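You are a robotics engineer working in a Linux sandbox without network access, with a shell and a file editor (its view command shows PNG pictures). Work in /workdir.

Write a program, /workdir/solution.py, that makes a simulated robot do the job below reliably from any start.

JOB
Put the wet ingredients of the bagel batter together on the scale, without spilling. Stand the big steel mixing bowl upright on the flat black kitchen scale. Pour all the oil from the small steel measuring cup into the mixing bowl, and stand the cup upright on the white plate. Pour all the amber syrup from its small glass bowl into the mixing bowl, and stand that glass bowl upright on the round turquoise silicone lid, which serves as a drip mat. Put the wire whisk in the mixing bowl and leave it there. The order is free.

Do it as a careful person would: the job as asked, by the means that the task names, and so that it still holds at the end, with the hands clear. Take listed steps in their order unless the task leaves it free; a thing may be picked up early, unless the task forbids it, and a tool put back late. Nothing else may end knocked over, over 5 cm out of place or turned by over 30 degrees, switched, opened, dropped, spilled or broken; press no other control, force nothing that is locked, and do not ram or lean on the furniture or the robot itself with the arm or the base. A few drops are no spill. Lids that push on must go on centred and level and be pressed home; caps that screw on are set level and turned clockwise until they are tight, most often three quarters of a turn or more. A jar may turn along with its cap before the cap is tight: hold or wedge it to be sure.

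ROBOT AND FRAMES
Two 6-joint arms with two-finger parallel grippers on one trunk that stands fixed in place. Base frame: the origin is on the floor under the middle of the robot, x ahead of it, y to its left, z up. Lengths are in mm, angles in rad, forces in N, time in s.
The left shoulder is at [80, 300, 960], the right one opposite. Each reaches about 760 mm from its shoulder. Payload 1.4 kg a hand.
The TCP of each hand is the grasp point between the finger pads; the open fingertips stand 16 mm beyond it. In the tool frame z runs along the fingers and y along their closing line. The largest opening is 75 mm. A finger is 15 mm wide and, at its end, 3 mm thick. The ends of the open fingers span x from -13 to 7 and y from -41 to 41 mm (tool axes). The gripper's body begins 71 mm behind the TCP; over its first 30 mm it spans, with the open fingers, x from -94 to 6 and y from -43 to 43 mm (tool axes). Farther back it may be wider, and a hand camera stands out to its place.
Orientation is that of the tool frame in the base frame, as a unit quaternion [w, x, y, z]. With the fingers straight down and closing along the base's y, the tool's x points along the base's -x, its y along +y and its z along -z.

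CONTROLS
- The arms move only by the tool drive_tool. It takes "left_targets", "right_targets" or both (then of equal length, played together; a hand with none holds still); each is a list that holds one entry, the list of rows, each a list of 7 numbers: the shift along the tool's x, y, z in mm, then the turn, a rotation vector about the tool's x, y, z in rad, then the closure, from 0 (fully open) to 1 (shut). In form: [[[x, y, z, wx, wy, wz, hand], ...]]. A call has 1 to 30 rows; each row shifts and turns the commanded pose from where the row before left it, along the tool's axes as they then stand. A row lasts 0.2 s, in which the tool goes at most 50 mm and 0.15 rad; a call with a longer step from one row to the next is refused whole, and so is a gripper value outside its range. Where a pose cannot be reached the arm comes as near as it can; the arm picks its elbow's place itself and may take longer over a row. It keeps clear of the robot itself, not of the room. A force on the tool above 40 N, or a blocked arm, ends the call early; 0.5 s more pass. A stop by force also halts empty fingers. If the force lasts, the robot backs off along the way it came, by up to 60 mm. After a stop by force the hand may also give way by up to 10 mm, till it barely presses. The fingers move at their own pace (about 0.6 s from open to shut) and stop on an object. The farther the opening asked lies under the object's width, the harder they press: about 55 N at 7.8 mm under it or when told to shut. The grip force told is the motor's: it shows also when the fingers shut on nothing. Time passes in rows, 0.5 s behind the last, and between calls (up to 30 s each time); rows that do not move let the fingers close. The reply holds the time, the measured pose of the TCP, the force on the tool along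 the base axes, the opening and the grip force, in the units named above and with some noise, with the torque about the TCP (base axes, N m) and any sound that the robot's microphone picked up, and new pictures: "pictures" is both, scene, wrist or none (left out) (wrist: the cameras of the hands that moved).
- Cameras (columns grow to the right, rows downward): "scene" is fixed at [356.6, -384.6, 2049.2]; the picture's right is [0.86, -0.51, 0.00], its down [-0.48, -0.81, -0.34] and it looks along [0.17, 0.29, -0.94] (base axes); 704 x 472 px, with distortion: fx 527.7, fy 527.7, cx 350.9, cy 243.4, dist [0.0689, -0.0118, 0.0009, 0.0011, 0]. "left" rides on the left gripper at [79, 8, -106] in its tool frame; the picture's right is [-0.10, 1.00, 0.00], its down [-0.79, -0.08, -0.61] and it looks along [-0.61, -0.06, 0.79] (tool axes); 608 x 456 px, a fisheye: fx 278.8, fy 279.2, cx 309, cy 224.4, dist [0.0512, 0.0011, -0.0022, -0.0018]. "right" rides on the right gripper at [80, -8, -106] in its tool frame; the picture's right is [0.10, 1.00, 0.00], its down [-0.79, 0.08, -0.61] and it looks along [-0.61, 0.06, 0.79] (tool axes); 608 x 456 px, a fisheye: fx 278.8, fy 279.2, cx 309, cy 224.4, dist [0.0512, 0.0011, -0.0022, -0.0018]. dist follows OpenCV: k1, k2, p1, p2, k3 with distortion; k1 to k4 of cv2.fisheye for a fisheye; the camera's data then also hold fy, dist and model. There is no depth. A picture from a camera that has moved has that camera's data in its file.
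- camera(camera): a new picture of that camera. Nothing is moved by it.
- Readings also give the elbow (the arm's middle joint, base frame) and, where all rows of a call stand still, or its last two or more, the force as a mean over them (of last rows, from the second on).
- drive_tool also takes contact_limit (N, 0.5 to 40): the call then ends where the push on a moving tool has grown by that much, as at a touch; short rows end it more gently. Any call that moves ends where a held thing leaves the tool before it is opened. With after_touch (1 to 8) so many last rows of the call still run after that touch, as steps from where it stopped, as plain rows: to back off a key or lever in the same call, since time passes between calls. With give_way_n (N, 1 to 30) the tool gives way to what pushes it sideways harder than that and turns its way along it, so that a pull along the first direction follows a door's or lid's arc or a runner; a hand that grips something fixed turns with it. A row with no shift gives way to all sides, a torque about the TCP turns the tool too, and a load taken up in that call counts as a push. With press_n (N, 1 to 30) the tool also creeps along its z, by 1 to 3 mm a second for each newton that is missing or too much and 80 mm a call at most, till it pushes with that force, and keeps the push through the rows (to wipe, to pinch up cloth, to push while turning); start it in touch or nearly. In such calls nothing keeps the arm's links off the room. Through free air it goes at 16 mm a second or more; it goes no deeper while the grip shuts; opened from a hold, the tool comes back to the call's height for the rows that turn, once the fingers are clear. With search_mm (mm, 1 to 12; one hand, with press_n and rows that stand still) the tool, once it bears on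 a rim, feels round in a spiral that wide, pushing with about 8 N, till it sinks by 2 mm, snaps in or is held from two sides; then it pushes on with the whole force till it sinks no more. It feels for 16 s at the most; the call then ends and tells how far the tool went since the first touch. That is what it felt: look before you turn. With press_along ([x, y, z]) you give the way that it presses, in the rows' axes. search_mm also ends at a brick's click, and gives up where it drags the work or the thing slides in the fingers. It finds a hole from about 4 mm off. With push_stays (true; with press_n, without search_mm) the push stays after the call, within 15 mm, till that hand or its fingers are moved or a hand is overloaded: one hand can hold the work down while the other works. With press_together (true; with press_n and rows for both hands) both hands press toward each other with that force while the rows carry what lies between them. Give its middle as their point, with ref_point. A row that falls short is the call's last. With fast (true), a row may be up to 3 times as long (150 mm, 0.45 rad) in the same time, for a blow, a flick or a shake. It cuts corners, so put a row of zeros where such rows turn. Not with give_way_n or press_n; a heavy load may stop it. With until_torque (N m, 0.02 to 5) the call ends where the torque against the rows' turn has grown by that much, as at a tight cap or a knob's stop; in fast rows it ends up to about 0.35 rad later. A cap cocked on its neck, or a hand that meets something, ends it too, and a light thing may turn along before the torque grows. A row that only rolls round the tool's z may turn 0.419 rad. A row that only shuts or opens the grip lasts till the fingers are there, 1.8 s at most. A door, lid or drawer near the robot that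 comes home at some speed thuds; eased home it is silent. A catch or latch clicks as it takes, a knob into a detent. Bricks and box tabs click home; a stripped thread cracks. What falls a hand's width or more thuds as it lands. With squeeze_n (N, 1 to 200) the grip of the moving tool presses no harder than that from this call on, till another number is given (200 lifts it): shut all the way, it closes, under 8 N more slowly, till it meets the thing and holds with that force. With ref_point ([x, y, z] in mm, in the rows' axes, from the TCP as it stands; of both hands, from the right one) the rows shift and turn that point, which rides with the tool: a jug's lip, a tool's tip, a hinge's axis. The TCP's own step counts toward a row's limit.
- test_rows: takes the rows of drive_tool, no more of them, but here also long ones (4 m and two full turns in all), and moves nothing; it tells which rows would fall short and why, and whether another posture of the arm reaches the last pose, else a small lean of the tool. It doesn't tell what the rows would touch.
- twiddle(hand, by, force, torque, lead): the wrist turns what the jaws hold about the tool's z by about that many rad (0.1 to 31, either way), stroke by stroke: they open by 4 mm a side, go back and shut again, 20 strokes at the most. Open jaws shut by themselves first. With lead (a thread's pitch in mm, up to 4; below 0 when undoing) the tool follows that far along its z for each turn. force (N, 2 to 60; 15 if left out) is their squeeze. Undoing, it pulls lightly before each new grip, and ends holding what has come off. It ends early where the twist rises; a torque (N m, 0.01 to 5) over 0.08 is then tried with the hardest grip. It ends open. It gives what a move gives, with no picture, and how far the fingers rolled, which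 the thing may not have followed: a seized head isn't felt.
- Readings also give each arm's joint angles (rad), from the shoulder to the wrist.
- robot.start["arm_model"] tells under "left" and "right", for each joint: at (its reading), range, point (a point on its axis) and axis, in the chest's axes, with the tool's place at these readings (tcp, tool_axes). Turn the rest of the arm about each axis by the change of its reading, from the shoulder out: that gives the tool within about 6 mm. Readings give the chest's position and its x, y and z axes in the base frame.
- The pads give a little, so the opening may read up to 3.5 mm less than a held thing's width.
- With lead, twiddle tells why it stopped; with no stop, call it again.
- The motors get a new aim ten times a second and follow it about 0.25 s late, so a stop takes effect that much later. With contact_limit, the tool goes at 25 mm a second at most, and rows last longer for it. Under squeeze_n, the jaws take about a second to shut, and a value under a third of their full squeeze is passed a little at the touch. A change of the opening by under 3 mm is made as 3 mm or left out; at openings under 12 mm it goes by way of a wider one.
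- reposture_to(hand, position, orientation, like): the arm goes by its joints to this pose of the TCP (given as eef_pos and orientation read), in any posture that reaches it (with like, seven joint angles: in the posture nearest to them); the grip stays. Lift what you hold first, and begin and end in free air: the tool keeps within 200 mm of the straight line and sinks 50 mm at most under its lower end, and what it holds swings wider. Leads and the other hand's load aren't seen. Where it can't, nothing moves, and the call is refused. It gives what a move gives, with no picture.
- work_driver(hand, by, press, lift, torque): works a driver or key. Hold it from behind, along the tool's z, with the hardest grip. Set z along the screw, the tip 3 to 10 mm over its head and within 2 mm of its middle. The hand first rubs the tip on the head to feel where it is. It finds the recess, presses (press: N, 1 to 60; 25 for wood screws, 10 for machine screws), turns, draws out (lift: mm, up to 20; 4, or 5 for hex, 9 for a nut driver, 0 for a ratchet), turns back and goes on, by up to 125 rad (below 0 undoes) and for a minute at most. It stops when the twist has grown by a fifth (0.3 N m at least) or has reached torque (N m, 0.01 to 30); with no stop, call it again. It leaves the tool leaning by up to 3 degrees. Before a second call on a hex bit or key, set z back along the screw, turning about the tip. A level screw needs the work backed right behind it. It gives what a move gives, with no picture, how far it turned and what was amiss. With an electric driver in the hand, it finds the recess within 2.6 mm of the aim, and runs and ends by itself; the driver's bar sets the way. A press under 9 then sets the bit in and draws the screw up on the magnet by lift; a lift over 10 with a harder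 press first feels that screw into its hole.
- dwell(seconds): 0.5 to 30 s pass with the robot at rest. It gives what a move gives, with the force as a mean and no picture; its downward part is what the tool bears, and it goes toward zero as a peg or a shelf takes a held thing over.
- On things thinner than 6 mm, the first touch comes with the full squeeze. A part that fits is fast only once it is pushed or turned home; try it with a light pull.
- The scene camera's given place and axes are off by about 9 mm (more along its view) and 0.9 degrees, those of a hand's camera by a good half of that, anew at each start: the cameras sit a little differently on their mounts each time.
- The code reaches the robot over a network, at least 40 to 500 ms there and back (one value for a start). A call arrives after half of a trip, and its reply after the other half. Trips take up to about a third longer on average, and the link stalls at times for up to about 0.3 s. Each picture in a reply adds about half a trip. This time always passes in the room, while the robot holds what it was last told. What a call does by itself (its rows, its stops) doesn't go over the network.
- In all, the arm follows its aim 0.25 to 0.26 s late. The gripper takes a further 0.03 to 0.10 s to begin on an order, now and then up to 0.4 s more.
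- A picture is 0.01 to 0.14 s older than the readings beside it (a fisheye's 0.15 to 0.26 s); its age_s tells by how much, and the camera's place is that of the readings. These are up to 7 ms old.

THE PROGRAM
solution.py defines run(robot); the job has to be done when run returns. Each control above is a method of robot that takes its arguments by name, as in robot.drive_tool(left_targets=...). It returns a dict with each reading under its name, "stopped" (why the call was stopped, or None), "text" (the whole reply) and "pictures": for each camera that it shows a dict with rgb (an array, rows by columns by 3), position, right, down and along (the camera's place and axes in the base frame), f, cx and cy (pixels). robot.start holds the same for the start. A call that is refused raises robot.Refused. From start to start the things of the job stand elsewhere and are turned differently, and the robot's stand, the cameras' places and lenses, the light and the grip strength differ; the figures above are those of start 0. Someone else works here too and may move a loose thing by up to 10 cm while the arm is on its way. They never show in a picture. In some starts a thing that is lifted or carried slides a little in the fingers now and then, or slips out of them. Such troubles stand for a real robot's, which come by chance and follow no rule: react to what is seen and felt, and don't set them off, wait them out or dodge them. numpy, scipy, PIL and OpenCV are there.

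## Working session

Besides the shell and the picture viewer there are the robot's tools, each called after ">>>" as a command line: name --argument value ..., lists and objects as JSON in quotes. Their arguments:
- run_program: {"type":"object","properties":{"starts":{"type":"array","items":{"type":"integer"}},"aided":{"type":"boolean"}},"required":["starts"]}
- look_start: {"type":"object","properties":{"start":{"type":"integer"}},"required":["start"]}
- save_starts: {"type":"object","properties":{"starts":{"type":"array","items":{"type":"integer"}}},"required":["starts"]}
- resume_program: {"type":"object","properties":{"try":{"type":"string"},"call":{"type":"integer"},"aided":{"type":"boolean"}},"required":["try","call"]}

Start 0 reads:
time: 0.0
left_eef_pos: [305.0, 300.5, 1033.4]
left_orientation: [0.0, 0.004, 1.0, 0.004]
left_wrist_force: [-0.4, 0.4, -0.3]
left_ft_torque: [-0.02, -0.01, 0.0]
left_grip_width: 75.0
left_gripper_force: 0.1
left_joint angles: [0.005, 0.084, 0.0, 1.527, 1.532, 1.58, -0.003]
left_elbow: [101.9, 300.0, 1222.9]
right_eef_pos: [237.1, -462.6, 1034.8]
right_orientation: [0.0, 0.003, 1.0, -0.004]
right_wrist_force: [0.0, 0.2, -0.9]
right_ft_torque: [0.0, -0.03, 0.01]
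right_grip_width: 75.0
right_gripper_force: 0.1
right_joint angles: [-0.63, 0.023, 0.0, 1.583, 1.529, 1.578, -0.627]
right_elbow: [80.9, -314.8, 1224.1]
chest position: [-0.1, 0.0, 960.0]
chest axes: [[1.0, 0.0, 0.0], [0.0, 1.0, 0.0], [0.0, 0.0, 1.0]]
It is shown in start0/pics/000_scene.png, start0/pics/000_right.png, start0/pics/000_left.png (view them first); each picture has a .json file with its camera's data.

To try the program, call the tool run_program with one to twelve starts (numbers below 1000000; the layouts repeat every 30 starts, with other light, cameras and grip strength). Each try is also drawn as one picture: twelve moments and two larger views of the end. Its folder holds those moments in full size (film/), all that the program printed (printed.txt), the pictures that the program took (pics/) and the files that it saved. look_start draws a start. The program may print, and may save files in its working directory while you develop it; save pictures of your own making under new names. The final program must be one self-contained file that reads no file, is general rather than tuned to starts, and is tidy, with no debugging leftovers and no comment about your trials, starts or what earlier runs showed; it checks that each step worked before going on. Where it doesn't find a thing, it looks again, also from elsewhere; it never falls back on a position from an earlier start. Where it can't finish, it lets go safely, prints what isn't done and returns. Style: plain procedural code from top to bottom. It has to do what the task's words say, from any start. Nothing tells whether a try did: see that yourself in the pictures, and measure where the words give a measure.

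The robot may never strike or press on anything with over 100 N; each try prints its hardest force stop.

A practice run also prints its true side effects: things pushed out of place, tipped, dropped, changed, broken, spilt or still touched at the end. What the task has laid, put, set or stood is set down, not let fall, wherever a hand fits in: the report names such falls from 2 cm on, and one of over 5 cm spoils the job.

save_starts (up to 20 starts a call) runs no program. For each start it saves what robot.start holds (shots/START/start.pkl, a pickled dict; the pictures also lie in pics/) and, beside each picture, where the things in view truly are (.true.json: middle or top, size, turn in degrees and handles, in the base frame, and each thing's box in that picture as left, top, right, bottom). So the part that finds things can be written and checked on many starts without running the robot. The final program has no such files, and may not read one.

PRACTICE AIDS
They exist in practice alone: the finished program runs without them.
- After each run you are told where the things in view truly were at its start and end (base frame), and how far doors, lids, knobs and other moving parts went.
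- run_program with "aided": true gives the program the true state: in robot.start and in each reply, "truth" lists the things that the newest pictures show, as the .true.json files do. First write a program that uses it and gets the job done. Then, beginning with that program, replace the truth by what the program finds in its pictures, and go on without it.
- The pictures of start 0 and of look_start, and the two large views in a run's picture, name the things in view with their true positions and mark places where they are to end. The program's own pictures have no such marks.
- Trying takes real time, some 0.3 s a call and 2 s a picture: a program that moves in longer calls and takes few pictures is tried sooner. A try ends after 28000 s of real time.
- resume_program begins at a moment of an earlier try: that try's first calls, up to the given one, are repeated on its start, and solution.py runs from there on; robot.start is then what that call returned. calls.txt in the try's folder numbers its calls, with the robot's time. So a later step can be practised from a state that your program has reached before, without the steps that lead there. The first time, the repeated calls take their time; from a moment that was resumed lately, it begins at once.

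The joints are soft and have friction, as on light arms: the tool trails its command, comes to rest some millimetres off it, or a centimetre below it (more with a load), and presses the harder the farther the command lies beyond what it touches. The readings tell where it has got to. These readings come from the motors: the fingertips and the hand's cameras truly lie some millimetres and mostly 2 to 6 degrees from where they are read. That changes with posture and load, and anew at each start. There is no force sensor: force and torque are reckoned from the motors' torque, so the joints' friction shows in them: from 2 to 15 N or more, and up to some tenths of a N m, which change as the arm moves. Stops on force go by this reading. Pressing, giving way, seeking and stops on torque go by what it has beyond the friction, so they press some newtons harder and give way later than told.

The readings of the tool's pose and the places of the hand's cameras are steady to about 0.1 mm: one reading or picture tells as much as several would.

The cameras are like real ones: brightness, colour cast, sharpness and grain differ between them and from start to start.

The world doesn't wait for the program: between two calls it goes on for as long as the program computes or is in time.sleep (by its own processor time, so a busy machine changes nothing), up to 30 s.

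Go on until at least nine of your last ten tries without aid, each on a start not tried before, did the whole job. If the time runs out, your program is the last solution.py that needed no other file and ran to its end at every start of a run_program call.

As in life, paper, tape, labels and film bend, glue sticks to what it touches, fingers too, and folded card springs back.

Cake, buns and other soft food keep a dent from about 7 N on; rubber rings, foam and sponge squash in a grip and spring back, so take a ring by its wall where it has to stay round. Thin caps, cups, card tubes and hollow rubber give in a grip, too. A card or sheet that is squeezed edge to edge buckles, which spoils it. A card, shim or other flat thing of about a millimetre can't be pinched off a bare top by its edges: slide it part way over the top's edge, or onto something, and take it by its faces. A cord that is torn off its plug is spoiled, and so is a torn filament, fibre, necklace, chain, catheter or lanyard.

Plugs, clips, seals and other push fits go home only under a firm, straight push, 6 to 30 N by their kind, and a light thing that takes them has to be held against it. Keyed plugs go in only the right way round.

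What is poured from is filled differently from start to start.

```bash
cd /workdir; ls -laR . | head -50; cat start0/pics/*.json; nproc; free -g; python3 -c "import cv2, scipy, numpy; print(cv2.__version__, scipy.__version__, numpy.__version__)"; pip list 2>/dev/null
```

```text
.:
total 16
drwxr-xr-x  4 agent agent 4096 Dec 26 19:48 .
drwxr-xr-x 22 root  root  4096 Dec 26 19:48 ..
drwxr-xr-x  2 agent agent 4096 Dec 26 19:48 pics
drwxr-xr-x  3 agent agent 4096 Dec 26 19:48 start0

./pics:
total 8
drwxr-xr-x 2 agent agent 4096 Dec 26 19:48 .
drwxr-xr-x 4 agent agent 4096 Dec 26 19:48 ..

./start0:
total 12
drwxr-xr-x 3 agent agent 4096 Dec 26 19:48 .
drwxr-xr-x 4 agent agent 4096 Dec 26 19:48 ..
drwxr-xr-x 2 agent agent 4096 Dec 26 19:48 pics

./start0/pics:
total 1280
drwxr-xr-x 2 agent agent   4096 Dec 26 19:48 .
drwxr-xr-x 3 agent agent   4096 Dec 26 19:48 ..
-rw-r--r-- 1 agent agent    274 Jan  1  1970 000_left.json
-rw-r--r-- 1 agent agent 346204 Jan  1  1970 000_left.png
-rw-r--r-- 1 agent agent    275 Jan  1  1970 000_right.json
-rw-r--r-- 1 agent agent 356765 Jan  1  1970 000_right.png
-rw-r--r-- 1 agent agent    274 Jan  1  1970 000_scene.json
-rw-r--r-- 1 agent agent 579330 Jan  1  1970 000_scene.png
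{"position": [225.8, 307.3, 1140.1], "right": [0.1074, 0.9942, 0.0091], "down": [0.7859, -0.0904, 0.6116], "along": [0.6089, -0.0585, -0.7911], "f": 278.8, "cx": 309.0, "cy": 224.4, "fy": 279.2, "dist": [0.0512, 0.0011, -0.0022, -0.0018], "model": "fisheye", "age_s": 0.176}{"position": [157.7, -468.0, 1141.2], "right": [-0.0918, 0.9958, -0.0094], "down": [0.7868, 0.0782, 0.6123], "along": [0.6104, 0.0488, -0.7906], "f": 278.8, "cx": 309.0, "cy": 224.4, "fy": 279.2, "dist": [0.0512, 0.0011, -0.0022, -0.0018], "model": "fisheye", "age_s": 0.201}{"position": [356.6, -384.6, 2049.2], "right": [0.8623, -0.5064, 0.0], "down": [-0.4765, -0.8114, -0.3384], "along": [0.1714, 0.2918, -0.941], "f": 527.7, "cx": 350.9, "cy": 243.4, "fy": 527.7, "dist": [0.0689, -0.0118, 0.0009, 0.0011, 0], "model": "radial", "age_s": 0.095}2
               total        used        free      shared  buff/cache   available
Mem:               3           0           3           0           0           3
Swap:              0           0           0
4.12.0 1.16.1 2.3.5
```

View /workdir/start0/pics/000_scene.png

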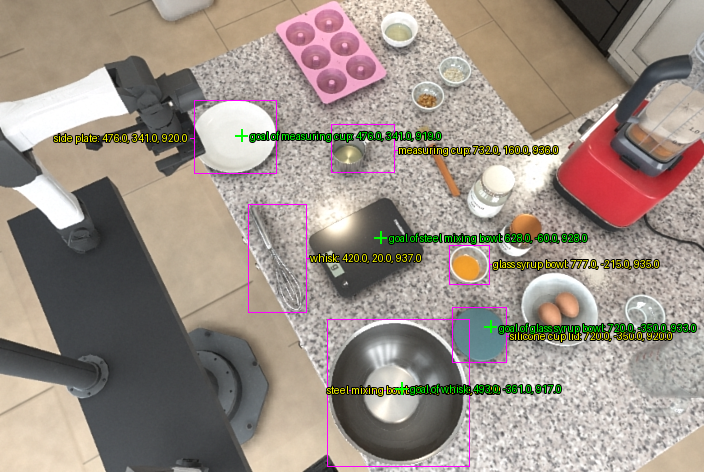

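View /workdir/start0/pics/000_left.png

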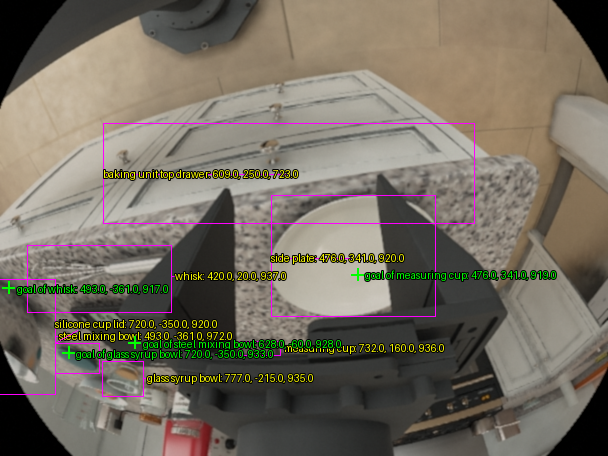

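View /workdir/start0/pics/000_right.png

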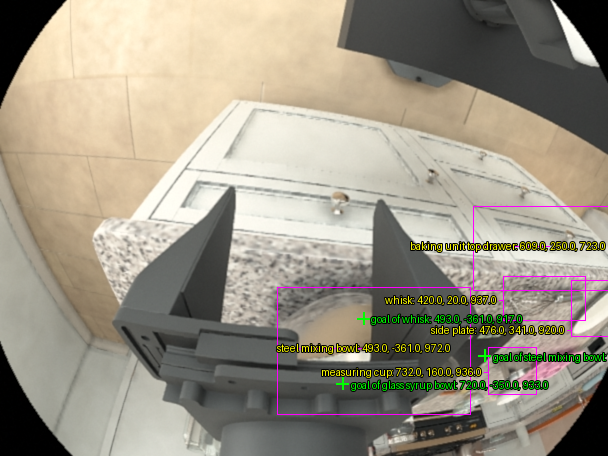

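>>> save_starts --starts '[0,1,2,3,4,5,6,7,8,9,10,11,12,13,14,15,16,17,18,19]'

```text
shots/0: start.pkl, pics/000_scene.true.json, pics/000_right.true.json, pics/000_left.true.json
shots/1: start.pkl, pics/000_scene.true.json, pics/000_right.true.json, pics/000_left.true.json
shots/2: start.pkl, pics/000_scene.true.json, pics/000_right.true.json, pics/000_left.true.json
start 3: the simulator could not run this start; take another
shots/4: start.pkl, pics/000_scene.true.json, pics/000_right.true.json, pics/000_left.true.json
shots/5: start.pkl, pics/000_scene.true.json, pics/000_right.true.json, pics/000_left.true.json
shots/6: start.pkl, pics/000_scene.true.json, pics/000_right.true.json, pics/000_left.true.json
shots/7: start.pkl, pics/000_scene.true.json, pics/000_right.true.json, pics/000_left.true.json
shots/8: start.pkl, pics/000_scene.true.json, pics/000_right.true.json, pics/000_left.true.json
shots/9: start.pkl, pics/000_scene.true.json, pics/000_right.true.json, pics/000_left.true.json
shots/10: start.pkl, pics/000_scene.true.json, pics/000_right.true.json, pics/000_left.true.json
shots/11: start.pkl, pics/000_scene.true.json, pics/000_right.true.json, pics/000_left.true.json
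shots/12: start.pkl, pics/000_scene.true.json, pics/000_right.true.json, pics/000_left.true.json
shots/13: start.pkl, pics/000_scene.true.json, pics/000_right.true.json, pics/000_left.true.json
shots/14: start.pkl, pics/000_scene.true.json, pics/000_right.true.json, pics/000_left.true.json
shots/15: start.pkl, pics/000_scene.true.json, pics/000_right.true.json, pics/000_left.true.json
shots/16: start.pkl, pics/000_scene.true.json, pics/000_right.true.json, pics/000_left.true.json
shots/17: start.pkl, pics/000_scene.true.json, pics/000_right.true.json, pics/000_left.true.json
shots/18: start.pkl, pics/000_scene.true.json, pics/000_right.true.json, pics/000_left.true.json
shots/19: start.pkl, pics/000_scene.true.json, pics/000_right.true.json, pics/000_left.true.json
```

```bash
cd /workdir; ls shots/0 shots/0/pics; cat shots/0/pics/000_scene.true.json; echo; python3 -c "
import pickle
d=pickle.load(open('shots/0/start.pkl','rb'))
for k,v in d.items():
    if k=='pictures':
        for c,p in v.items(): print(c,{a:(b if a!='rgb' else b.shape) for a,b in p.items()})
    else: print(k,repr(v))
"
```

```text
shots/0:
pics
start.pkl

shots/0/pics:
000_left.json
000_left.png
000_left.true.json
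000_right.json
000_right.png
000_right.true.json
000_scene.json
000_scene.png
000_scene.true.json
{"time_s": 0.0, "things": [{"name": "steel mixing bowl", "centre": [493.0, -361.0, 972.0], "size": [260.0, 256.0, 125.0], "yaw": -171.0, "tilt": 0, "foot_top_z": [910.0, 1035.0], "box": [327, 319, 469, 466]}, {"name": "kitchen scale pan", "top": [628.0, -60.0, 928.0], "size": [146.0, 140.0], "yaw": -90.0}, {"name": "measuring cup", "centre": [732.0, 160.0, 936.0], "size": [165.0, 78.0, 52.0], "yaw": 0.0, "tilt": 0, "foot_top_z": [910.0, 962.0], "handles": [[781.0, 160.0, 960.0]], "box": [331, 124, 394, 172]}, {"name": "side plate", "centre": [476.0, 341.0, 920.0], "size": [200.0, 197.0, 20.0], "yaw": 171.0, "tilt": 0, "foot_top_z": [910.0, 930.0], "box": [194, 100, 276, 173]}, {"name": "glass syrup bowl", "centre": [777.0, -215.0, 935.0], "size": [84.0, 84.0, 50.0], "yaw": 97.0, "tilt": 0, "foot_top_z": [910.0, 960.0], "box": [449, 245, 489, 284]}, {"name": "silicone cup lid", "centre": [720.0, -350.0, 920.0], "size": [114.0, 114.0, 20.0], "yaw": -90.0, "tilt": 0, "foot_top_z": [910.0, 930.0], "box": [452, 307, 506, 362]}, {"name": "whisk", "centre": [420.0, 20.0, 937.0], "size": [289.0, 56.0, 53.0], "yaw": -95.0, "tilt": 0, "foot_top_z": [910.0, 963.0], "handles": [[425.0, 100.0, 924.0]], "box": [248, 204, 306, 312]}, {"name": "baking unit top drawer", "centre": [609.0, 250.0, 723.0], "handles": [[387.0, 250.0, 751.0]], "moves": "slides", "axis": [-1.0, 0.0, 0.0], "now": 0.0, "shut_open": [0.0, 380.0]}]}
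stopped None
text 'time: 0.0\nleft_eef_pos: [305.0, 300.5, 1033.4]\nleft_orientation: [0.0, 0.004, 1.0, 0.004]\nleft_wrist_force: [-0.4, 0.4, -0.3]\nleft_ft_torque: [-0.02, -0.01, 0.0]\nleft_grip_width: 75.0\nleft_gripper_force: 0.1\nleft_joint angles: [0.005, 0.084, 0.0, 1.527, 1.532, 1.58, -0.003]\nleft_elbow: [101.9, 300.0, 1222.9]\nright_eef_pos: [237.1, -462.6, 1034.8]\nright_orientation: [0.0, 0.003, 1.0, -0.004]\nright_wrist_force: [0.0, 0.2, -0.9]\nright_ft_torque: [0.0, -0.03, 0.01]\nright_grip_width: 75.0\nright_gripper_force: 0.1\nright_joint angles: [-0.63, 0.023, 0.0, 1.583, 1.529, 1.578, -0.627]\nright_elbow: [80.9, -314.8, 1224.1]\nchest position: [-0.1, 0.0, 960.0]\nchest axes: [[1.0, 0.0, 0.0], [0.0, 1.0, 0.0], [0.0, 0.0, 1.0]]'
time 0.0
left_eef_pos [305.0, 300.5, 1033.4]
left_orientation [0.0, 0.004, 1.0, 0.004]
left_wrist_force [-0.4, 0.4, -0.3]
left_ft_torque [-0.02, -0.01, 0.0]
left_grip_width 75.0
left_gripper_force 0.1
left_joint angles [0.005, 0.084, 0.0, 1.527, 1.532, 1.58, -0.003]
left_elbow [101.9, 300.0, 1222.9]
right_eef_pos [237.1, -462.6, 1034.8]
right_orientation [0.0, 0.003, 1.0, -0.004]
right_wrist_force [0.0, 0.2, -0.9]
right_ft_torque [0.0, -0.03, 0.01]
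right_grip_width 75.0
right_gripper_force 0.1
right_joint angles [-0.63, 0.023, 0.0, 1.583, 1.529, 1.578, -0.627]
right_elbow [80.9, -314.8, 1224.1]
chest position [-0.1, 0.0, 960.0]
chest axes [[1.0, 0.0, 0.0], [0.0, 1.0, 0.0], [0.0, 0.0, 1.0]]
scene {'position': array([ 356.6, -384.6, 2049.2]), 'right': array([ 0.8623, -0.5064,  0.    ]), 'down': array([-0.4765, -0.8114, -0.3384]), 'along': array([ 0.1714,  0.2918, -0.941 ]), 'f': 527.7, 'cx': 350.9, 'cy': 243.4, 'fy': 527.7, 'dist': array([ 0.0689, -0.0118,  0.0009,  0.0011,  0.    ]), 'model': 'radial', 'age_s': 0.095, 'rgb': (472, 704, 3)}
right {'position': array([ 157.7, -468. , 1141.2]), 'right': array([-0.0918,  0.9958, -0.0094]), 'down': array([0.7868, 0.0782, 0.6123]), 'along': array([ 0.6104,  0.0488, -0.7906]), 'f': 278.8, 'cx': 309.0, 'cy': 224.4, 'fy': 279.2, 'dist': array([ 0.0512,  0.0011, -0.0022, -0.0018]), 'model': 'fisheye', 'age_s': 0.201, 'rgb': (456, 608, 3)}
left {'position': array([ 225.8,  307.3, 1140.1]), 'right': array([0.1074, 0.9942, 0.0091]), 'down': array([ 0.7859, -0.0904,  0.6116]), 'along': array([ 0.6089, -0.0585, -0.7911]), 'f': 278.8, 'cx': 309.0, 'cy': 224.4, 'fy': 279.2, 'dist': array([ 0.0512,  0.0011, -0.0022, -0.0018]), 'model': 'fisheye', 'age_s': 0.176, 'rgb': (456, 608, 3)}
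arm_model {'left': {'at': [0.00506, 0.0836, 0.0, 1.52629, 1.53205, 1.58005, -0.00419], 'range': [[-2.58309, 3.01942], [-1.53589, 2.05949], [0.0, 0.0], [0.03491, 3.05433], [-1.53589, 1.53589], [0.03491, 3.10669], [-2.05949, 2.05949]], 'point': [[60.0, 300.0, -40.9], [80.0, 299.9, 0.0], [80.0, 299.9, 0.0], [102.1, 299.8, 263.1], [349.2, 298.5, 313.4], [388.7, 298.4, 239.4], [349.2, 298.9, 204.1]], 'axis': [[0.0, 0.0, -1.0], [0.005, 1.0, 0.0], [0.0, 0.0, 0.0], [0.005, 1.0, 0.0], [0.005, 1.0, 0.0], [1.0, -0.005, -0.0005], [0.0004, -0.0092, 1.0]], 'slides': [False, False, False, False, False, False, False], 'tcp': [305.1, 300.5, 73.2], 'tool_axes': [[-1.0, 0.0092, 0.0005], [0.0092, 0.9999, 0.0092], [-0.0004, 0.0092, -1.0]]}, 'right': {'at': [-0.63059, 0.02356, 0.0, 1.58301, 1.52943, 1.5783, -0.62588], 'range': [[-2.58309, 3.01942], [-1.53589, 2.05949], [0.0, 0.0], [0.03491, 3.05433], [-1.53589, 1.53589], [0.03491, 3.10669], [-2.05949, 2.05949]], 'point': [[60.0, -300.0, -40.9], [76.2, -311.8, 0.0], [76.2, -311.8, 0.0], [81.2, -315.4, 263.9], [280.7, -461.1, 315.1], [312.9, -484.6, 241.4], [281.0, -461.7, 205.8]], 'axis': [[0.0, 0.0, 1.0], [0.5897, 0.8077, 0.0], [0.0, 0.0, 0.0], [0.5897, 0.8077, 0.0], [0.5897, 0.8077, 0.0], [-0.8076, 0.5896, -0.0056], [0.0001, -0.0094, -1.0]], 'slides': [False, False, False, False, False, False, False], 'tcp': [237.0, -462.7, 74.8], 'tool_axes': [[-1.0, 0.0048, -0.0002], [0.0048, 0.9999, -0.0094], [0.0001, -0.0094, -1.0]]}}
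```

>>> save_starts --starts '[20,21,22,23,24,25,26,27,28,29,30,31,32,33,34,35,36,37,38,39]'

```text
shots/20: start.pkl, pics/000_scene.true.json, pics/000_right.true.json, pics/000_left.true.json
shots/21: start.pkl, pics/000_scene.true.json, pics/000_right.true.json, pics/000_left.true.json
shots/22: start.pkl, pics/000_scene.true.json, pics/000_right.true.json, pics/000_left.true.json
shots/23: start.pkl, pics/000_scene.true.json, pics/000_right.true.json, pics/000_left.true.json
shots/24: start.pkl, pics/000_scene.true.json, pics/000_right.true.json, pics/000_left.true.json
shots/25: start.pkl, pics/000_scene.true.json, pics/000_right.true.json, pics/000_left.true.json
shots/26: start.pkl, pics/000_scene.true.json, pics/000_right.true.json, pics/000_left.true.json
shots/27: start.pkl, pics/000_scene.true.json, pics/000_right.true.json, pics/000_left.true.json
shots/28: start.pkl, pics/000_scene.true.json, pics/000_right.true.json, pics/000_left.true.json
shots/29: start.pkl, pics/000_scene.true.json, pics/000_right.true.json, pics/000_left.true.json
shots/30: start.pkl, pics/000_scene.true.json, pics/000_right.true.json, pics/000_left.true.json
shots/31: start.pkl, pics/000_scene.true.json, pics/000_right.true.json, pics/000_left.true.json
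shots/32: start.pkl, pics/000_scene.true.json, pics/000_right.true.json, pics/000_left.true.json
start 33: the simulator could not run this start; take another
shots/34: start.pkl, pics/000_scene.true.json, pics/000_right.true.json, pics/000_left.true.json
shots/35: start.pkl, pics/000_scene.true.json, pics/000_right.true.json, pics/000_left.true.json
shots/36: start.pkl, pics/000_scene.true.json, pics/000_right.true.json, pics/000_left.true.json
shots/37: start.pkl, pics/000_scene.true.json, pics/000_right.true.json, pics/000_left.true.json
shots/38: start.pkl, pics/000_scene.true.json, pics/000_right.true.json, pics/000_left.true.json
shots/39: start.pkl, pics/000_scene.true.json, pics/000_right.true.json, pics/000_left.true.json
```

```bash
cd /workdir; mkdir -p dev; cat > dev/show.py <<'E'
import json,pickle,glob,os,numpy as np,cv2
S=sorted(int(s) for s in os.listdir('shots') if os.path.exists(f'shots/{s}/start.pkl'))
for s in S:
    t=json.load(open(f'shots/{s}/pics/000_scene.true.json'))['things']
    d=pickle.load(open(f'shots/{s}/start.pkl','rb'))
    print(s, 'cam',d['pictures']['scene']['position'],d['pictures']['scene']['f'],d['pictures']['scene']['rgb'].shape,'L',d['left_eef_pos'],'R',d['right_eef_pos'], d['chest position'])
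    for x in t:
        if 'drawer' in x['name']: continue
        print('    ',x['name'][:14].ljust(14),x.get('centre',x.get('top')),x['size'],x['yaw'],x.get('foot_top_z'),x.get('handles',''))
for k in range(0,len(S),6):
    ims=[]
    for s in S[k:k+6]:
        d=pickle.load(open(f'shots/{s}/start.pkl','rb'))
        im=cv2.resize(d['pictures']['scene']['rgb'][:,:,::-1].copy(),(704,472))
        cv2.putText(im,str(s),(5,25),0,0.9,(0,0,255),2); ims.append(im)
    while len(ims)<6: ims.append(np.zeros_like(ims[0]))
    cv2.imwrite(f'dev/m{k//6}.png',np.vstack([np.hstack(ims[0:2]),np.hstack(ims[2:4]),np.hstack(ims[4:6])]))
E
python3 dev/show.py | head -130
```

```text
0 cam [ 356.6 -384.6 2049.2] 527.7 (472, 704, 3) L [305.0, 300.5, 1033.4] R [237.1, -462.6, 1034.8] [-0.1, 0.0, 960.0]
     steel mixing b [493.0, -361.0, 972.0] [260.0, 256.0, 125.0] -171.0 [910.0, 1035.0] 
     kitchen scale  [628.0, -60.0, 928.0] [146.0, 140.0] -90.0 None 
     measuring cup  [732.0, 160.0, 936.0] [165.0, 78.0, 52.0] 0.0 [910.0, 962.0] [[781.0, 160.0, 960.0]]
     side plate     [476.0, 341.0, 920.0] [200.0, 197.0, 20.0] 171.0 [910.0, 930.0] 
     glass syrup bo [777.0, -215.0, 935.0] [84.0, 84.0, 50.0] 97.0 [910.0, 960.0] 
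     silicone cup l [720.0, -350.0, 920.0] [114.0, 114.0, 20.0] -90.0 [910.0, 930.0] 
     whisk          [420.0, 20.0, 937.0] [289.0, 56.0, 53.0] -95.0 [910.0, 963.0] [[425.0, 100.0, 924.0]]
1 cam [ 518.3  182.5 2112.6] 462.7 (472, 704, 3) L [304.3, 301.3, 884.3] R [224.5, -614.4, 889.1] [0.1, -0.0, 960.0]
     steel mixing b [485.0, -458.0, 972.0] [260.0, 256.0, 125.0] -5.0 [910.0, 1035.0] 
     kitchen scale  [628.0, -160.0, 928.0] [146.0, 140.0] -90.0 None 
     measuring cup  [732.0, 60.0, 936.0] [165.0, 78.0, 52.0] 0.0 [910.0, 962.0] [[781.0, 60.0, 960.0]]
     side plate     [506.0, 142.0, 920.0] [200.0, 197.0, 20.0] -172.0 [910.0, 930.0] 
     glass syrup bo [796.0, -257.0, 935.0] [84.0, 84.0, 50.0] -153.0 [910.0, 960.0] 
     silicone cup l [734.0, -445.0, 920.0] [114.0, 114.0, 20.0] -4.0 [910.0, 930.0] 
     whisk          [440.0, -150.0, 937.0] [289.0, 56.0, 53.0] 90.0 [910.0, 963.0] [[442.0, -230.0, 924.0]]
2 cam [ 680.7 -125.6 2171.4] 639.2 (472, 704, 3) L [305.5, 300.8, 884.6] R [230.8, -605.0, 889.6] [-0.0, 0.1, 960.0]
     steel mixing b [510.0, -420.0, 972.0] [260.0, 256.0, 125.0] -90.0 [910.0, 1035.0] 
     kitchen scale  [628.0, -160.0, 928.0] [146.0, 140.0] -90.0 None 
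     measuring cup  [732.0, 60.0, 936.0] [165.0, 78.0, 52.0] 0.0 [910.0, 962.0] [[781.0, 60.0, 960.0]]
     side plate     [485.0, 237.0, 920.0] [200.0, 197.0, 20.0] 40.0 [910.0, 930.0] 
     glass syrup bo [775.0, -283.0, 935.0] [84.0, 84.0, 50.0] -1.0 [910.0, 960.0] 
     silicone cup l [720.0, -468.0, 920.0] [114.0, 114.0, 20.0] -180.0 [910.0, 930.0] 
     whisk          [440.0, -150.0, 937.0] [289.0, 56.0, 53.0] 90.0 [910.0, 963.0] [[442.0, -230.0, 924.0]]
4 cam [ 765.3  -79.7 2085.1] 517.3 (472, 704, 3) L [302.7, 300.2, 888.3] R [293.8, -375.9, 884.6] [0.1, 0.0, 960.1]
     steel mixing b [510.0, -220.0, 972.0] [260.0, 256.0, 125.0] -90.0 [910.0, 1035.0] 
     kitchen scale  [628.0, 40.0, 928.0] [146.0, 140.0] -90.0 None 
     measuring cup  [732.0, 260.0, 936.0] [165.0, 78.0, 52.0] 0.0 [910.0, 962.0] [[781.0, 260.0, 960.0]]
     side plate     [480.0, 415.0, 920.0] [200.0, 197.0, 20.0] -82.0 [910.0, 930.0] 
     glass syrup bo [788.0, -106.0, 935.0] [84.0, 84.0, 50.0] 5.0 [910.0, 960.0] 
     silicone cup l [715.0, -274.0, 920.0] [114.0, 114.0, 20.0] -8.0 [910.0, 930.0] 
     whisk          [440.0, 50.0, 937.0] [289.0, 56.0, 53.0] 90.0 [910.0, 963.0] [[442.0, -30.0, 924.0]]Traceback (most recent call last):
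  File "/workdir/dev/show.py", line 9, in <module>
    print('    ',x['name'][:14].ljust(14),x.get('centre',x.get('top')),x['size'],x['yaw'],x.get('foot_top_z'),x.get('handles',''))
                                                                       ~^^^^^^^^
KeyError: 'size'
```

View /workdir/dev/m0.png

```text
The path /workdir/dev/m0.png does not exist. Please provide a valid path.
```

```bash
cd /workdir; sed -i "s/if 'drawer' in x\['name'\]: continue/if 'size' not in x: continue/" dev/show.py; python3 dev/show.py > dev/all.txt; grep cam dev/all.txt; python3 - <<'E'
import json,os
for nm in ['steel mixing bowl','kitchen scale pan','measuring cup','side plate','glass syrup bowl','silicone cup lid','whisk']:
    print(nm)
    out=[]
    for s in range(30):
        if s==3: continue
        t=json.load(open(f'shots/{s}/pics/000_scene.true.json'))['things']
        x=[x for x in t if x['name']==nm]
        if not x: out.append(f'{s}:none'); continue
        x=x[0]; c=x.get('centre',x.get('top'))
        out.append(f"{s}:({c[0]:.0f},{c[1]:.0f},{x['yaw']:.0f})")
    print(' '.join(out))
names=set()
for s in range(40):
    if s%30==3: continue
    for x in json.load(open(f'shots/{s}/pics/000_scene.true.json'))['things']: names.add((x['name'],tuple(x.get('size',[])),tuple(x.get('foot_top_z',[]))))
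print(names)
E
```

```text
0 cam [ 356.6 -384.6 2049.2] 527.7 (472, 704, 3) L [305.0, 300.5, 1033.4] R [237.1, -462.6, 1034.8] [-0.1, 0.0, 960.0]
1 cam [ 518.3  182.5 2112.6] 462.7 (472, 704, 3) L [304.3, 301.3, 884.3] R [224.5, -614.4, 889.1] [0.1, -0.0, 960.0]
2 cam [ 680.7 -125.6 2171.4] 639.2 (472, 704, 3) L [305.5, 300.8, 884.6] R [230.8, -605.0, 889.6] [-0.0, 0.1, 960.0]
4 cam [ 765.3  -79.7 2085.1] 517.3 (472, 704, 3) L [302.7, 300.2, 888.3] R [293.8, -375.9, 884.6] [0.1, 0.0, 960.1]
5 cam [ 834.1  124.7 2108.9] 488.3 (472, 704, 3) L [303.2, 302.5, 1032.4] R [237.1, -462.1, 1034.4] [-0.1, 0.1, 960.2]
6 cam [ 700.8  131.  2128. ] 522.0 (472, 704, 3) L [307.6, 299.7, 884.8] R [292.3, -377.3, 884.2] [0.0, -0.1, 960.1]
7 cam [ 685.3   28.7 2138.9] 554.3 (472, 704, 3) L [306.4, 300.4, 1031.8] R [235.3, -459.7, 1033.7] [0.1, 0.1, 960.0]
8 cam [ 749.6  266.7 2071.2] 457.1 (472, 704, 3) L [305.5, 302.7, 1032.2] R [237.6, -461.4, 1033.7] [0.0, 0.1, 959.8]
9 cam [ 712.9  404.  2030.4] 487.2 (472, 704, 3) L [306.5, 302.7, 885.7] R [292.3, -376.8, 884.7] [-0.1, -0.0, 960.1]
10 cam [ 718.1  -56.7 2174.8] 592.3 (472, 704, 3) L [292.0, 377.3, 885.1] R [226.1, -602.5, 887.0] [0.2, -0.1, 960.0]
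11 cam [ 825.5   54.  2076.3] 511.0 (472, 704, 3) L [303.2, 301.1, 1033.3] R [236.7, -463.1, 1034.8] [0.0, -0.1, 959.9]
12 cam [ 779.6  192.7 2038. ] 480.4 (472, 704, 3) L [303.0, 300.1, 1032.5] R [236.8, -462.1, 1033.8] [-0.1, 0.1, 960.0]
13 cam [ 252.9  228.8 2022.4] 492.6 (472, 704, 3) L [306.1, 300.0, 884.3] R [295.9, -377.6, 885.4] [-0.1, 0.0, 960.2]
14 cam [ 575.4   83.3 2120.1] 483.3 (472, 704, 3) L [308.1, 298.2, 1033.1] R [236.6, -463.1, 1034.6] [0.1, 0.0, 960.1]
15 cam [ 839.6  222.5 2066.6] 455.9 (472, 704, 3) L [306.4, 302.4, 1033.2] R [236.9, -463.0, 1034.7] [0.1, 0.1, 959.9]
16 cam [ 560.2  151.2 2134.2] 481.2 (472, 704, 3) L [303.4, 298.4, 888.0] R [292.3, -377.7, 884.0] [0.2, -0.0, 960.1]
17 cam [ 428.9  336.8 2069. ] 415.8 (472, 704, 3) L [305.8, 301.0, 1033.2] R [237.9, -460.8, 1033.5] [0.1, 0.0, 960.0]
18 cam [ 707.  -193.5 2087.2] 460.6 (472, 704, 3) L [305.8, 299.6, 1033.5] R [237.9, -461.2, 1034.3] [0.1, 0.1, 959.9]
19 cam [ 445.9 -378.6 2129.2] 503.4 (472, 704, 3) L [294.4, 376.1, 884.5] R [253.1, -588.3, 885.9] [-0.0, -0.0, 960.0]
20 cam [ 438.8  485.9 2042.8] 427.9 (472, 704, 3) L [305.9, 300.2, 884.8] R [306.4, -302.1, 884.2] [-0.0, -0.1, 960.0]
21 cam [ 870.7   45.3 2043.8] 548.6 (472, 704, 3) L [306.0, 299.9, 884.2] R [293.0, -375.9, 884.5] [-0.1, -0.0, 960.0]
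22 cam [ 552.1  331.5 2087.1] 440.2 (472, 704, 3) L [307.3, 300.4, 885.4] R [294.7, -378.5, 885.1] [-0.0, -0.0, 960.0]
23 cam [ 536.4  285.1 2055.6] 450.2 (472, 704, 3) L [307.2, 298.7, 884.7] R [294.8, -376.6, 884.2] [-0.0, 0.0, 959.9]
24 cam [ 648.8 -380.6 2057.1] 430.4 (472, 704, 3) L [305.6, 302.3, 1033.1] R [236.8, -462.8, 1034.5] [0.0, 0.0, 959.9]
25 cam [ 586.1  106.9 2104.9] 481.9 (472, 704, 3) L [306.6, 300.0, 1032.7] R [238.2, -461.8, 1034.5] [-0.1, -0.0, 960.0]
26 cam [ 688.6 -322.6 2127.4] 447.7 (472, 704, 3) L [307.2, 301.5, 884.8] R [213.7, -614.1, 886.4] [-0.1, 0.3, 960.1]
27 cam [ 897.5   33.9 2054.8] 511.1 (472, 704, 3) L [306.5, 298.8, 1032.9] R [237.8, -461.8, 1034.3] [-0.0, 0.1, 960.0]
28 cam [ 655.8  308.3 2127.7] 475.1 (472, 704, 3) L [305.8, 299.8, 1033.1] R [237.1, -462.5, 1034.4] [-0.0, -0.2, 960.1]
29 cam [ 731.5  268.1 2085. ] 443.2 (472, 704, 3) L [306.1, 298.4, 1033.5] R [236.4, -462.4, 1034.3] [0.1, 0.1, 960.0]
30 cam [ 501.   366.6 2049.6] 396.2 (472, 704, 3) L [305.2, 299.9, 1033.0] R [238.2, -461.5, 1034.5] [-0.1, 0.1, 960.0]
31 cam [ 764.7 -436.9 2107.4] 458.6 (472, 704, 3) L [304.6, 301.4, 884.2] R [224.5, -614.2, 889.5] [-0.0, -0.1, 959.9]
32 cam [ 744.4 -388.4 2121.8] 429.1 (472, 704, 3) L [298.7, 245.1, 884.5] R [229.0, -602.6, 885.9] [0.0, 0.1, 960.0]
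34 cam [ 749.1  145.6 2099.1] 504.2 (472, 704, 3) L [302.7, 302.4, 888.7] R [293.7, -376.2, 884.3] [0.1, 0.1, 960.1]
35 cam [ 613.3   69.9 2154.8] 485.9 (472, 704, 3) L [303.2, 299.9, 1032.9] R [235.9, -463.5, 1034.6] [0.1, 0.1, 959.9]
36 cam [ 744.8  426.7 2061.8] 484.3 (472, 704, 3) L [308.3, 301.1, 884.9] R [293.1, -375.7, 884.2] [-0.0, -0.1, 959.9]
37 cam [ 385.7  266.6 2097.1] 410.4 (472, 704, 3) L [306.2, 302.6, 1032.5] R [236.6, -462.1, 1034.4] [0.0, 0.1, 960.1]
38 cam [ 495.  -373.6 2066.5] 481.3 (472, 704, 3) L [305.6, 300.4, 1032.3] R [236.5, -462.9, 1033.8] [-0.1, 0.1, 960.1]
39 cam [ 623.2  143.5 2104. ] 479.4 (472, 704, 3) L [306.4, 300.5, 885.7] R [293.0, -375.9, 884.6] [0.0, 0.0, 959.9]
steel mixing bowl
0:(493,-361,-171) 1:(485,-458,-5) 2:(510,-420,-90) 4:(510,-220,-90) 5:(486,-289,10) 6:(510,-170,-90) 7:(510,-320,-90) 8:(505,-272,-85) 9:(510,-220,-90) 10:(510,-420,-90) 11:(510,-320,-90) 12:(510,-320,-90) 13:(512,-244,90) 14:(510,-320,-90) 15:(488,-287,-170) 16:(510,-170,-90) 17:(479,-290,-93) 18:(510,-270,-90) 19:(500,-418,97) 20:(510,-120,-90) 21:(510,-220,-90) 22:(506,-245,-177) 23:(516,-244,92) 24:(510,-320,-90) 25:(510,-320,-90) 26:(492,-509,-174) 27:(510,-320,-90) 28:(481,-266,-180) 29:(511,-347,86)
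kitchen scale pan
0:(628,-60,-90) 1:(628,-160,-90) 2:(628,-160,-90) 4:(628,40,-90) 5:(628,40,-90) 6:(628,90,-90) 7:(628,-60,-90) 8:(628,40,-90) 9:(628,40,-90) 10:(628,-160,-90) 11:(628,-60,-90) 12:(628,-60,-90) 13:(628,40,-90) 14:(628,-60,-90) 15:(628,40,-90) 16:(628,90,-90) 17:(628,40,-90) 18:(628,-10,-90) 19:(628,-60,-90) 20:(628,140,-90) 21:(628,40,-90) 22:(628,40,-90) 23:(628,40,-90) 24:(628,-60,-90) 25:(628,-60,-90) 26:(628,-160,-90) 27:(628,-60,-90) 28:(628,40,-90) 29:(628,40,-90)
measuring cup
0:(732,160,0) 1:(732,60,0) 2:(732,60,0) 4:(732,260,0) 5:(732,260,0) 6:(732,310,0) 7:(732,160,0) 8:(732,260,0) 9:(732,260,0) 10:(732,60,0) 11:(732,160,0) 12:(732,160,0) 13:(732,260,0) 14:(732,160,0) 15:(732,260,0) 16:(732,310,0) 17:(732,260,0) 18:(732,210,0) 19:(732,160,0) 20:(732,360,0) 21:(732,260,0) 22:(732,260,0) 23:(732,260,0) 24:(732,160,0) 25:(732,160,0) 26:(732,60,0) 27:(732,160,0) 28:(732,260,0) 29:(732,260,0)
side plate
0:(476,341,171) 1:(506,142,-172) 2:(485,237,40) 4:(480,415,-82) 5:(485,362,150) 6:(500,426,-32) 7:(491,325,-32) 8:(486,334,165) 9:(497,361,-176) 10:(458,202,-83) 11:(507,274,69) 12:(518,266,-172) 13:(538,332,-90) 14:(477,322,76) 15:(504,365,9) 16:(492,416,59) 17:(476,347,7) 18:(483,293,-30) 19:(473,290,-107) 20:(498,456,-14) 21:(494,351,-18) 22:(503,392,66) 23:(516,347,6) 24:(510,292,19) 25:(486,273,-30) 26:(504,192,-166) 27:(488,249,62) 28:(505,434,-97) 29:(485,348,135)
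glass syrup bowl
0:(777,-215,97) 1:(796,-257,-153) 2:(775,-283,-1) 4:(788,-106,5) 5:(802,-104,-173) 6:(712,-66,107) 7:(801,-219,-14) 8:(736,-113,71) 9:(799,-87,68) 10:(808,-283,-8) 11:(796,-171,33) 12:(714,-223,123) 13:(717,-110,-101) 14:(723,-257,-20) 15:(725,-119,-37) 16:(700,-90,-90) 17:(751,-107,8) 18:(732,-169,-84) 19:(705,-206,1) 20:(713,-17,86) 21:(740,-109,12) 22:(739,-114,108) 23:(802,-112,-23) 24:(791,-147,-30) 25:(724,-220,129) 26:(786,-263,16) 27:(714,-223,128) 28:(743,-111,6) 29:(763,-106,173)
silicone cup lid
0:(720,-350,-90) 1:(734,-445,-4) 2:(720,-468,-180) 4:(715,-274,-8) 5:(722,-278,98) 6:(709,-277,90) 7:(720,-350,-90) 8:(720,-250,-90) 9:(723,-293,-178) 10:(713,-436,94) 11:(712,-359,92) 12:(720,-350,-90) 13:(729,-273,171) 14:(708,-388,-1) 15:(720,-250,-90) 16:(725,-270,-179) 17:(710,-268,-52) 18:(720,-300,-90) 19:(720,-350,-90) 20:(729,-222,-91) 21:(726,-246,0) 22:(731,-313,-4) 23:(727,-368,-88) 24:(720,-350,-90) 25:(736,-376,-178) 26:(719,-502,-96) 27:(728,-414,-80) 28:(696,-383,-176) 29:(719,-278,92)
whisk
0:(420,20,-95) 1:(440,-150,90) 2:(440,-150,90) 4:(440,50,90) 5:(425,27,-79) 6:(440,100,90) 7:(412,-18,93) 8:(440,50,90) 9:(440,50,90) 10:(440,-150,90) 11:(440,-50,90) 12:(440,-50,90) 13:(440,50,90) 14:(440,-50,90) 15:(440,50,90) 16:(440,100,90) 17:(416,31,-88) 18:(440,0,90) 19:(440,-50,90) 20:(440,150,90) 21:(440,50,90) 22:(440,50,90) 23:(440,50,90) 24:(440,-50,90) 25:(440,-50,90) 26:(440,-150,90) 27:(440,-50,90) 28:(440,50,90) 29:(440,50,90)
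{('kitchen scale pan', (146.0, 140.0), ()), ('measuring cup', (165.0, 78.0, 52.0), (910.0, 962.0)), ('whisk', (289.0, 56.0, 53.0), (910.0, 963.0)), ('steel mixing bowl', (260.0, 256.0, 125.0), (910.0, 1035.0)), ('baking unit top drawer', (), ()), ('silicone cup lid', (114.0, 114.0, 20.0), (910.0, 930.0)), ('bowl cupboard drawer', (), ()), ('kitchen scale', (170.0, 220.0, 18.0), (910.0, 928.0)), ('kitchen scale tare button', (), ()), ('glass syrup bowl', (84.0, 84.0, 50.0), (910.0, 960.0)), ('side plate', (200.0, 197.0, 20.0), (910.0, 930.0))}
```

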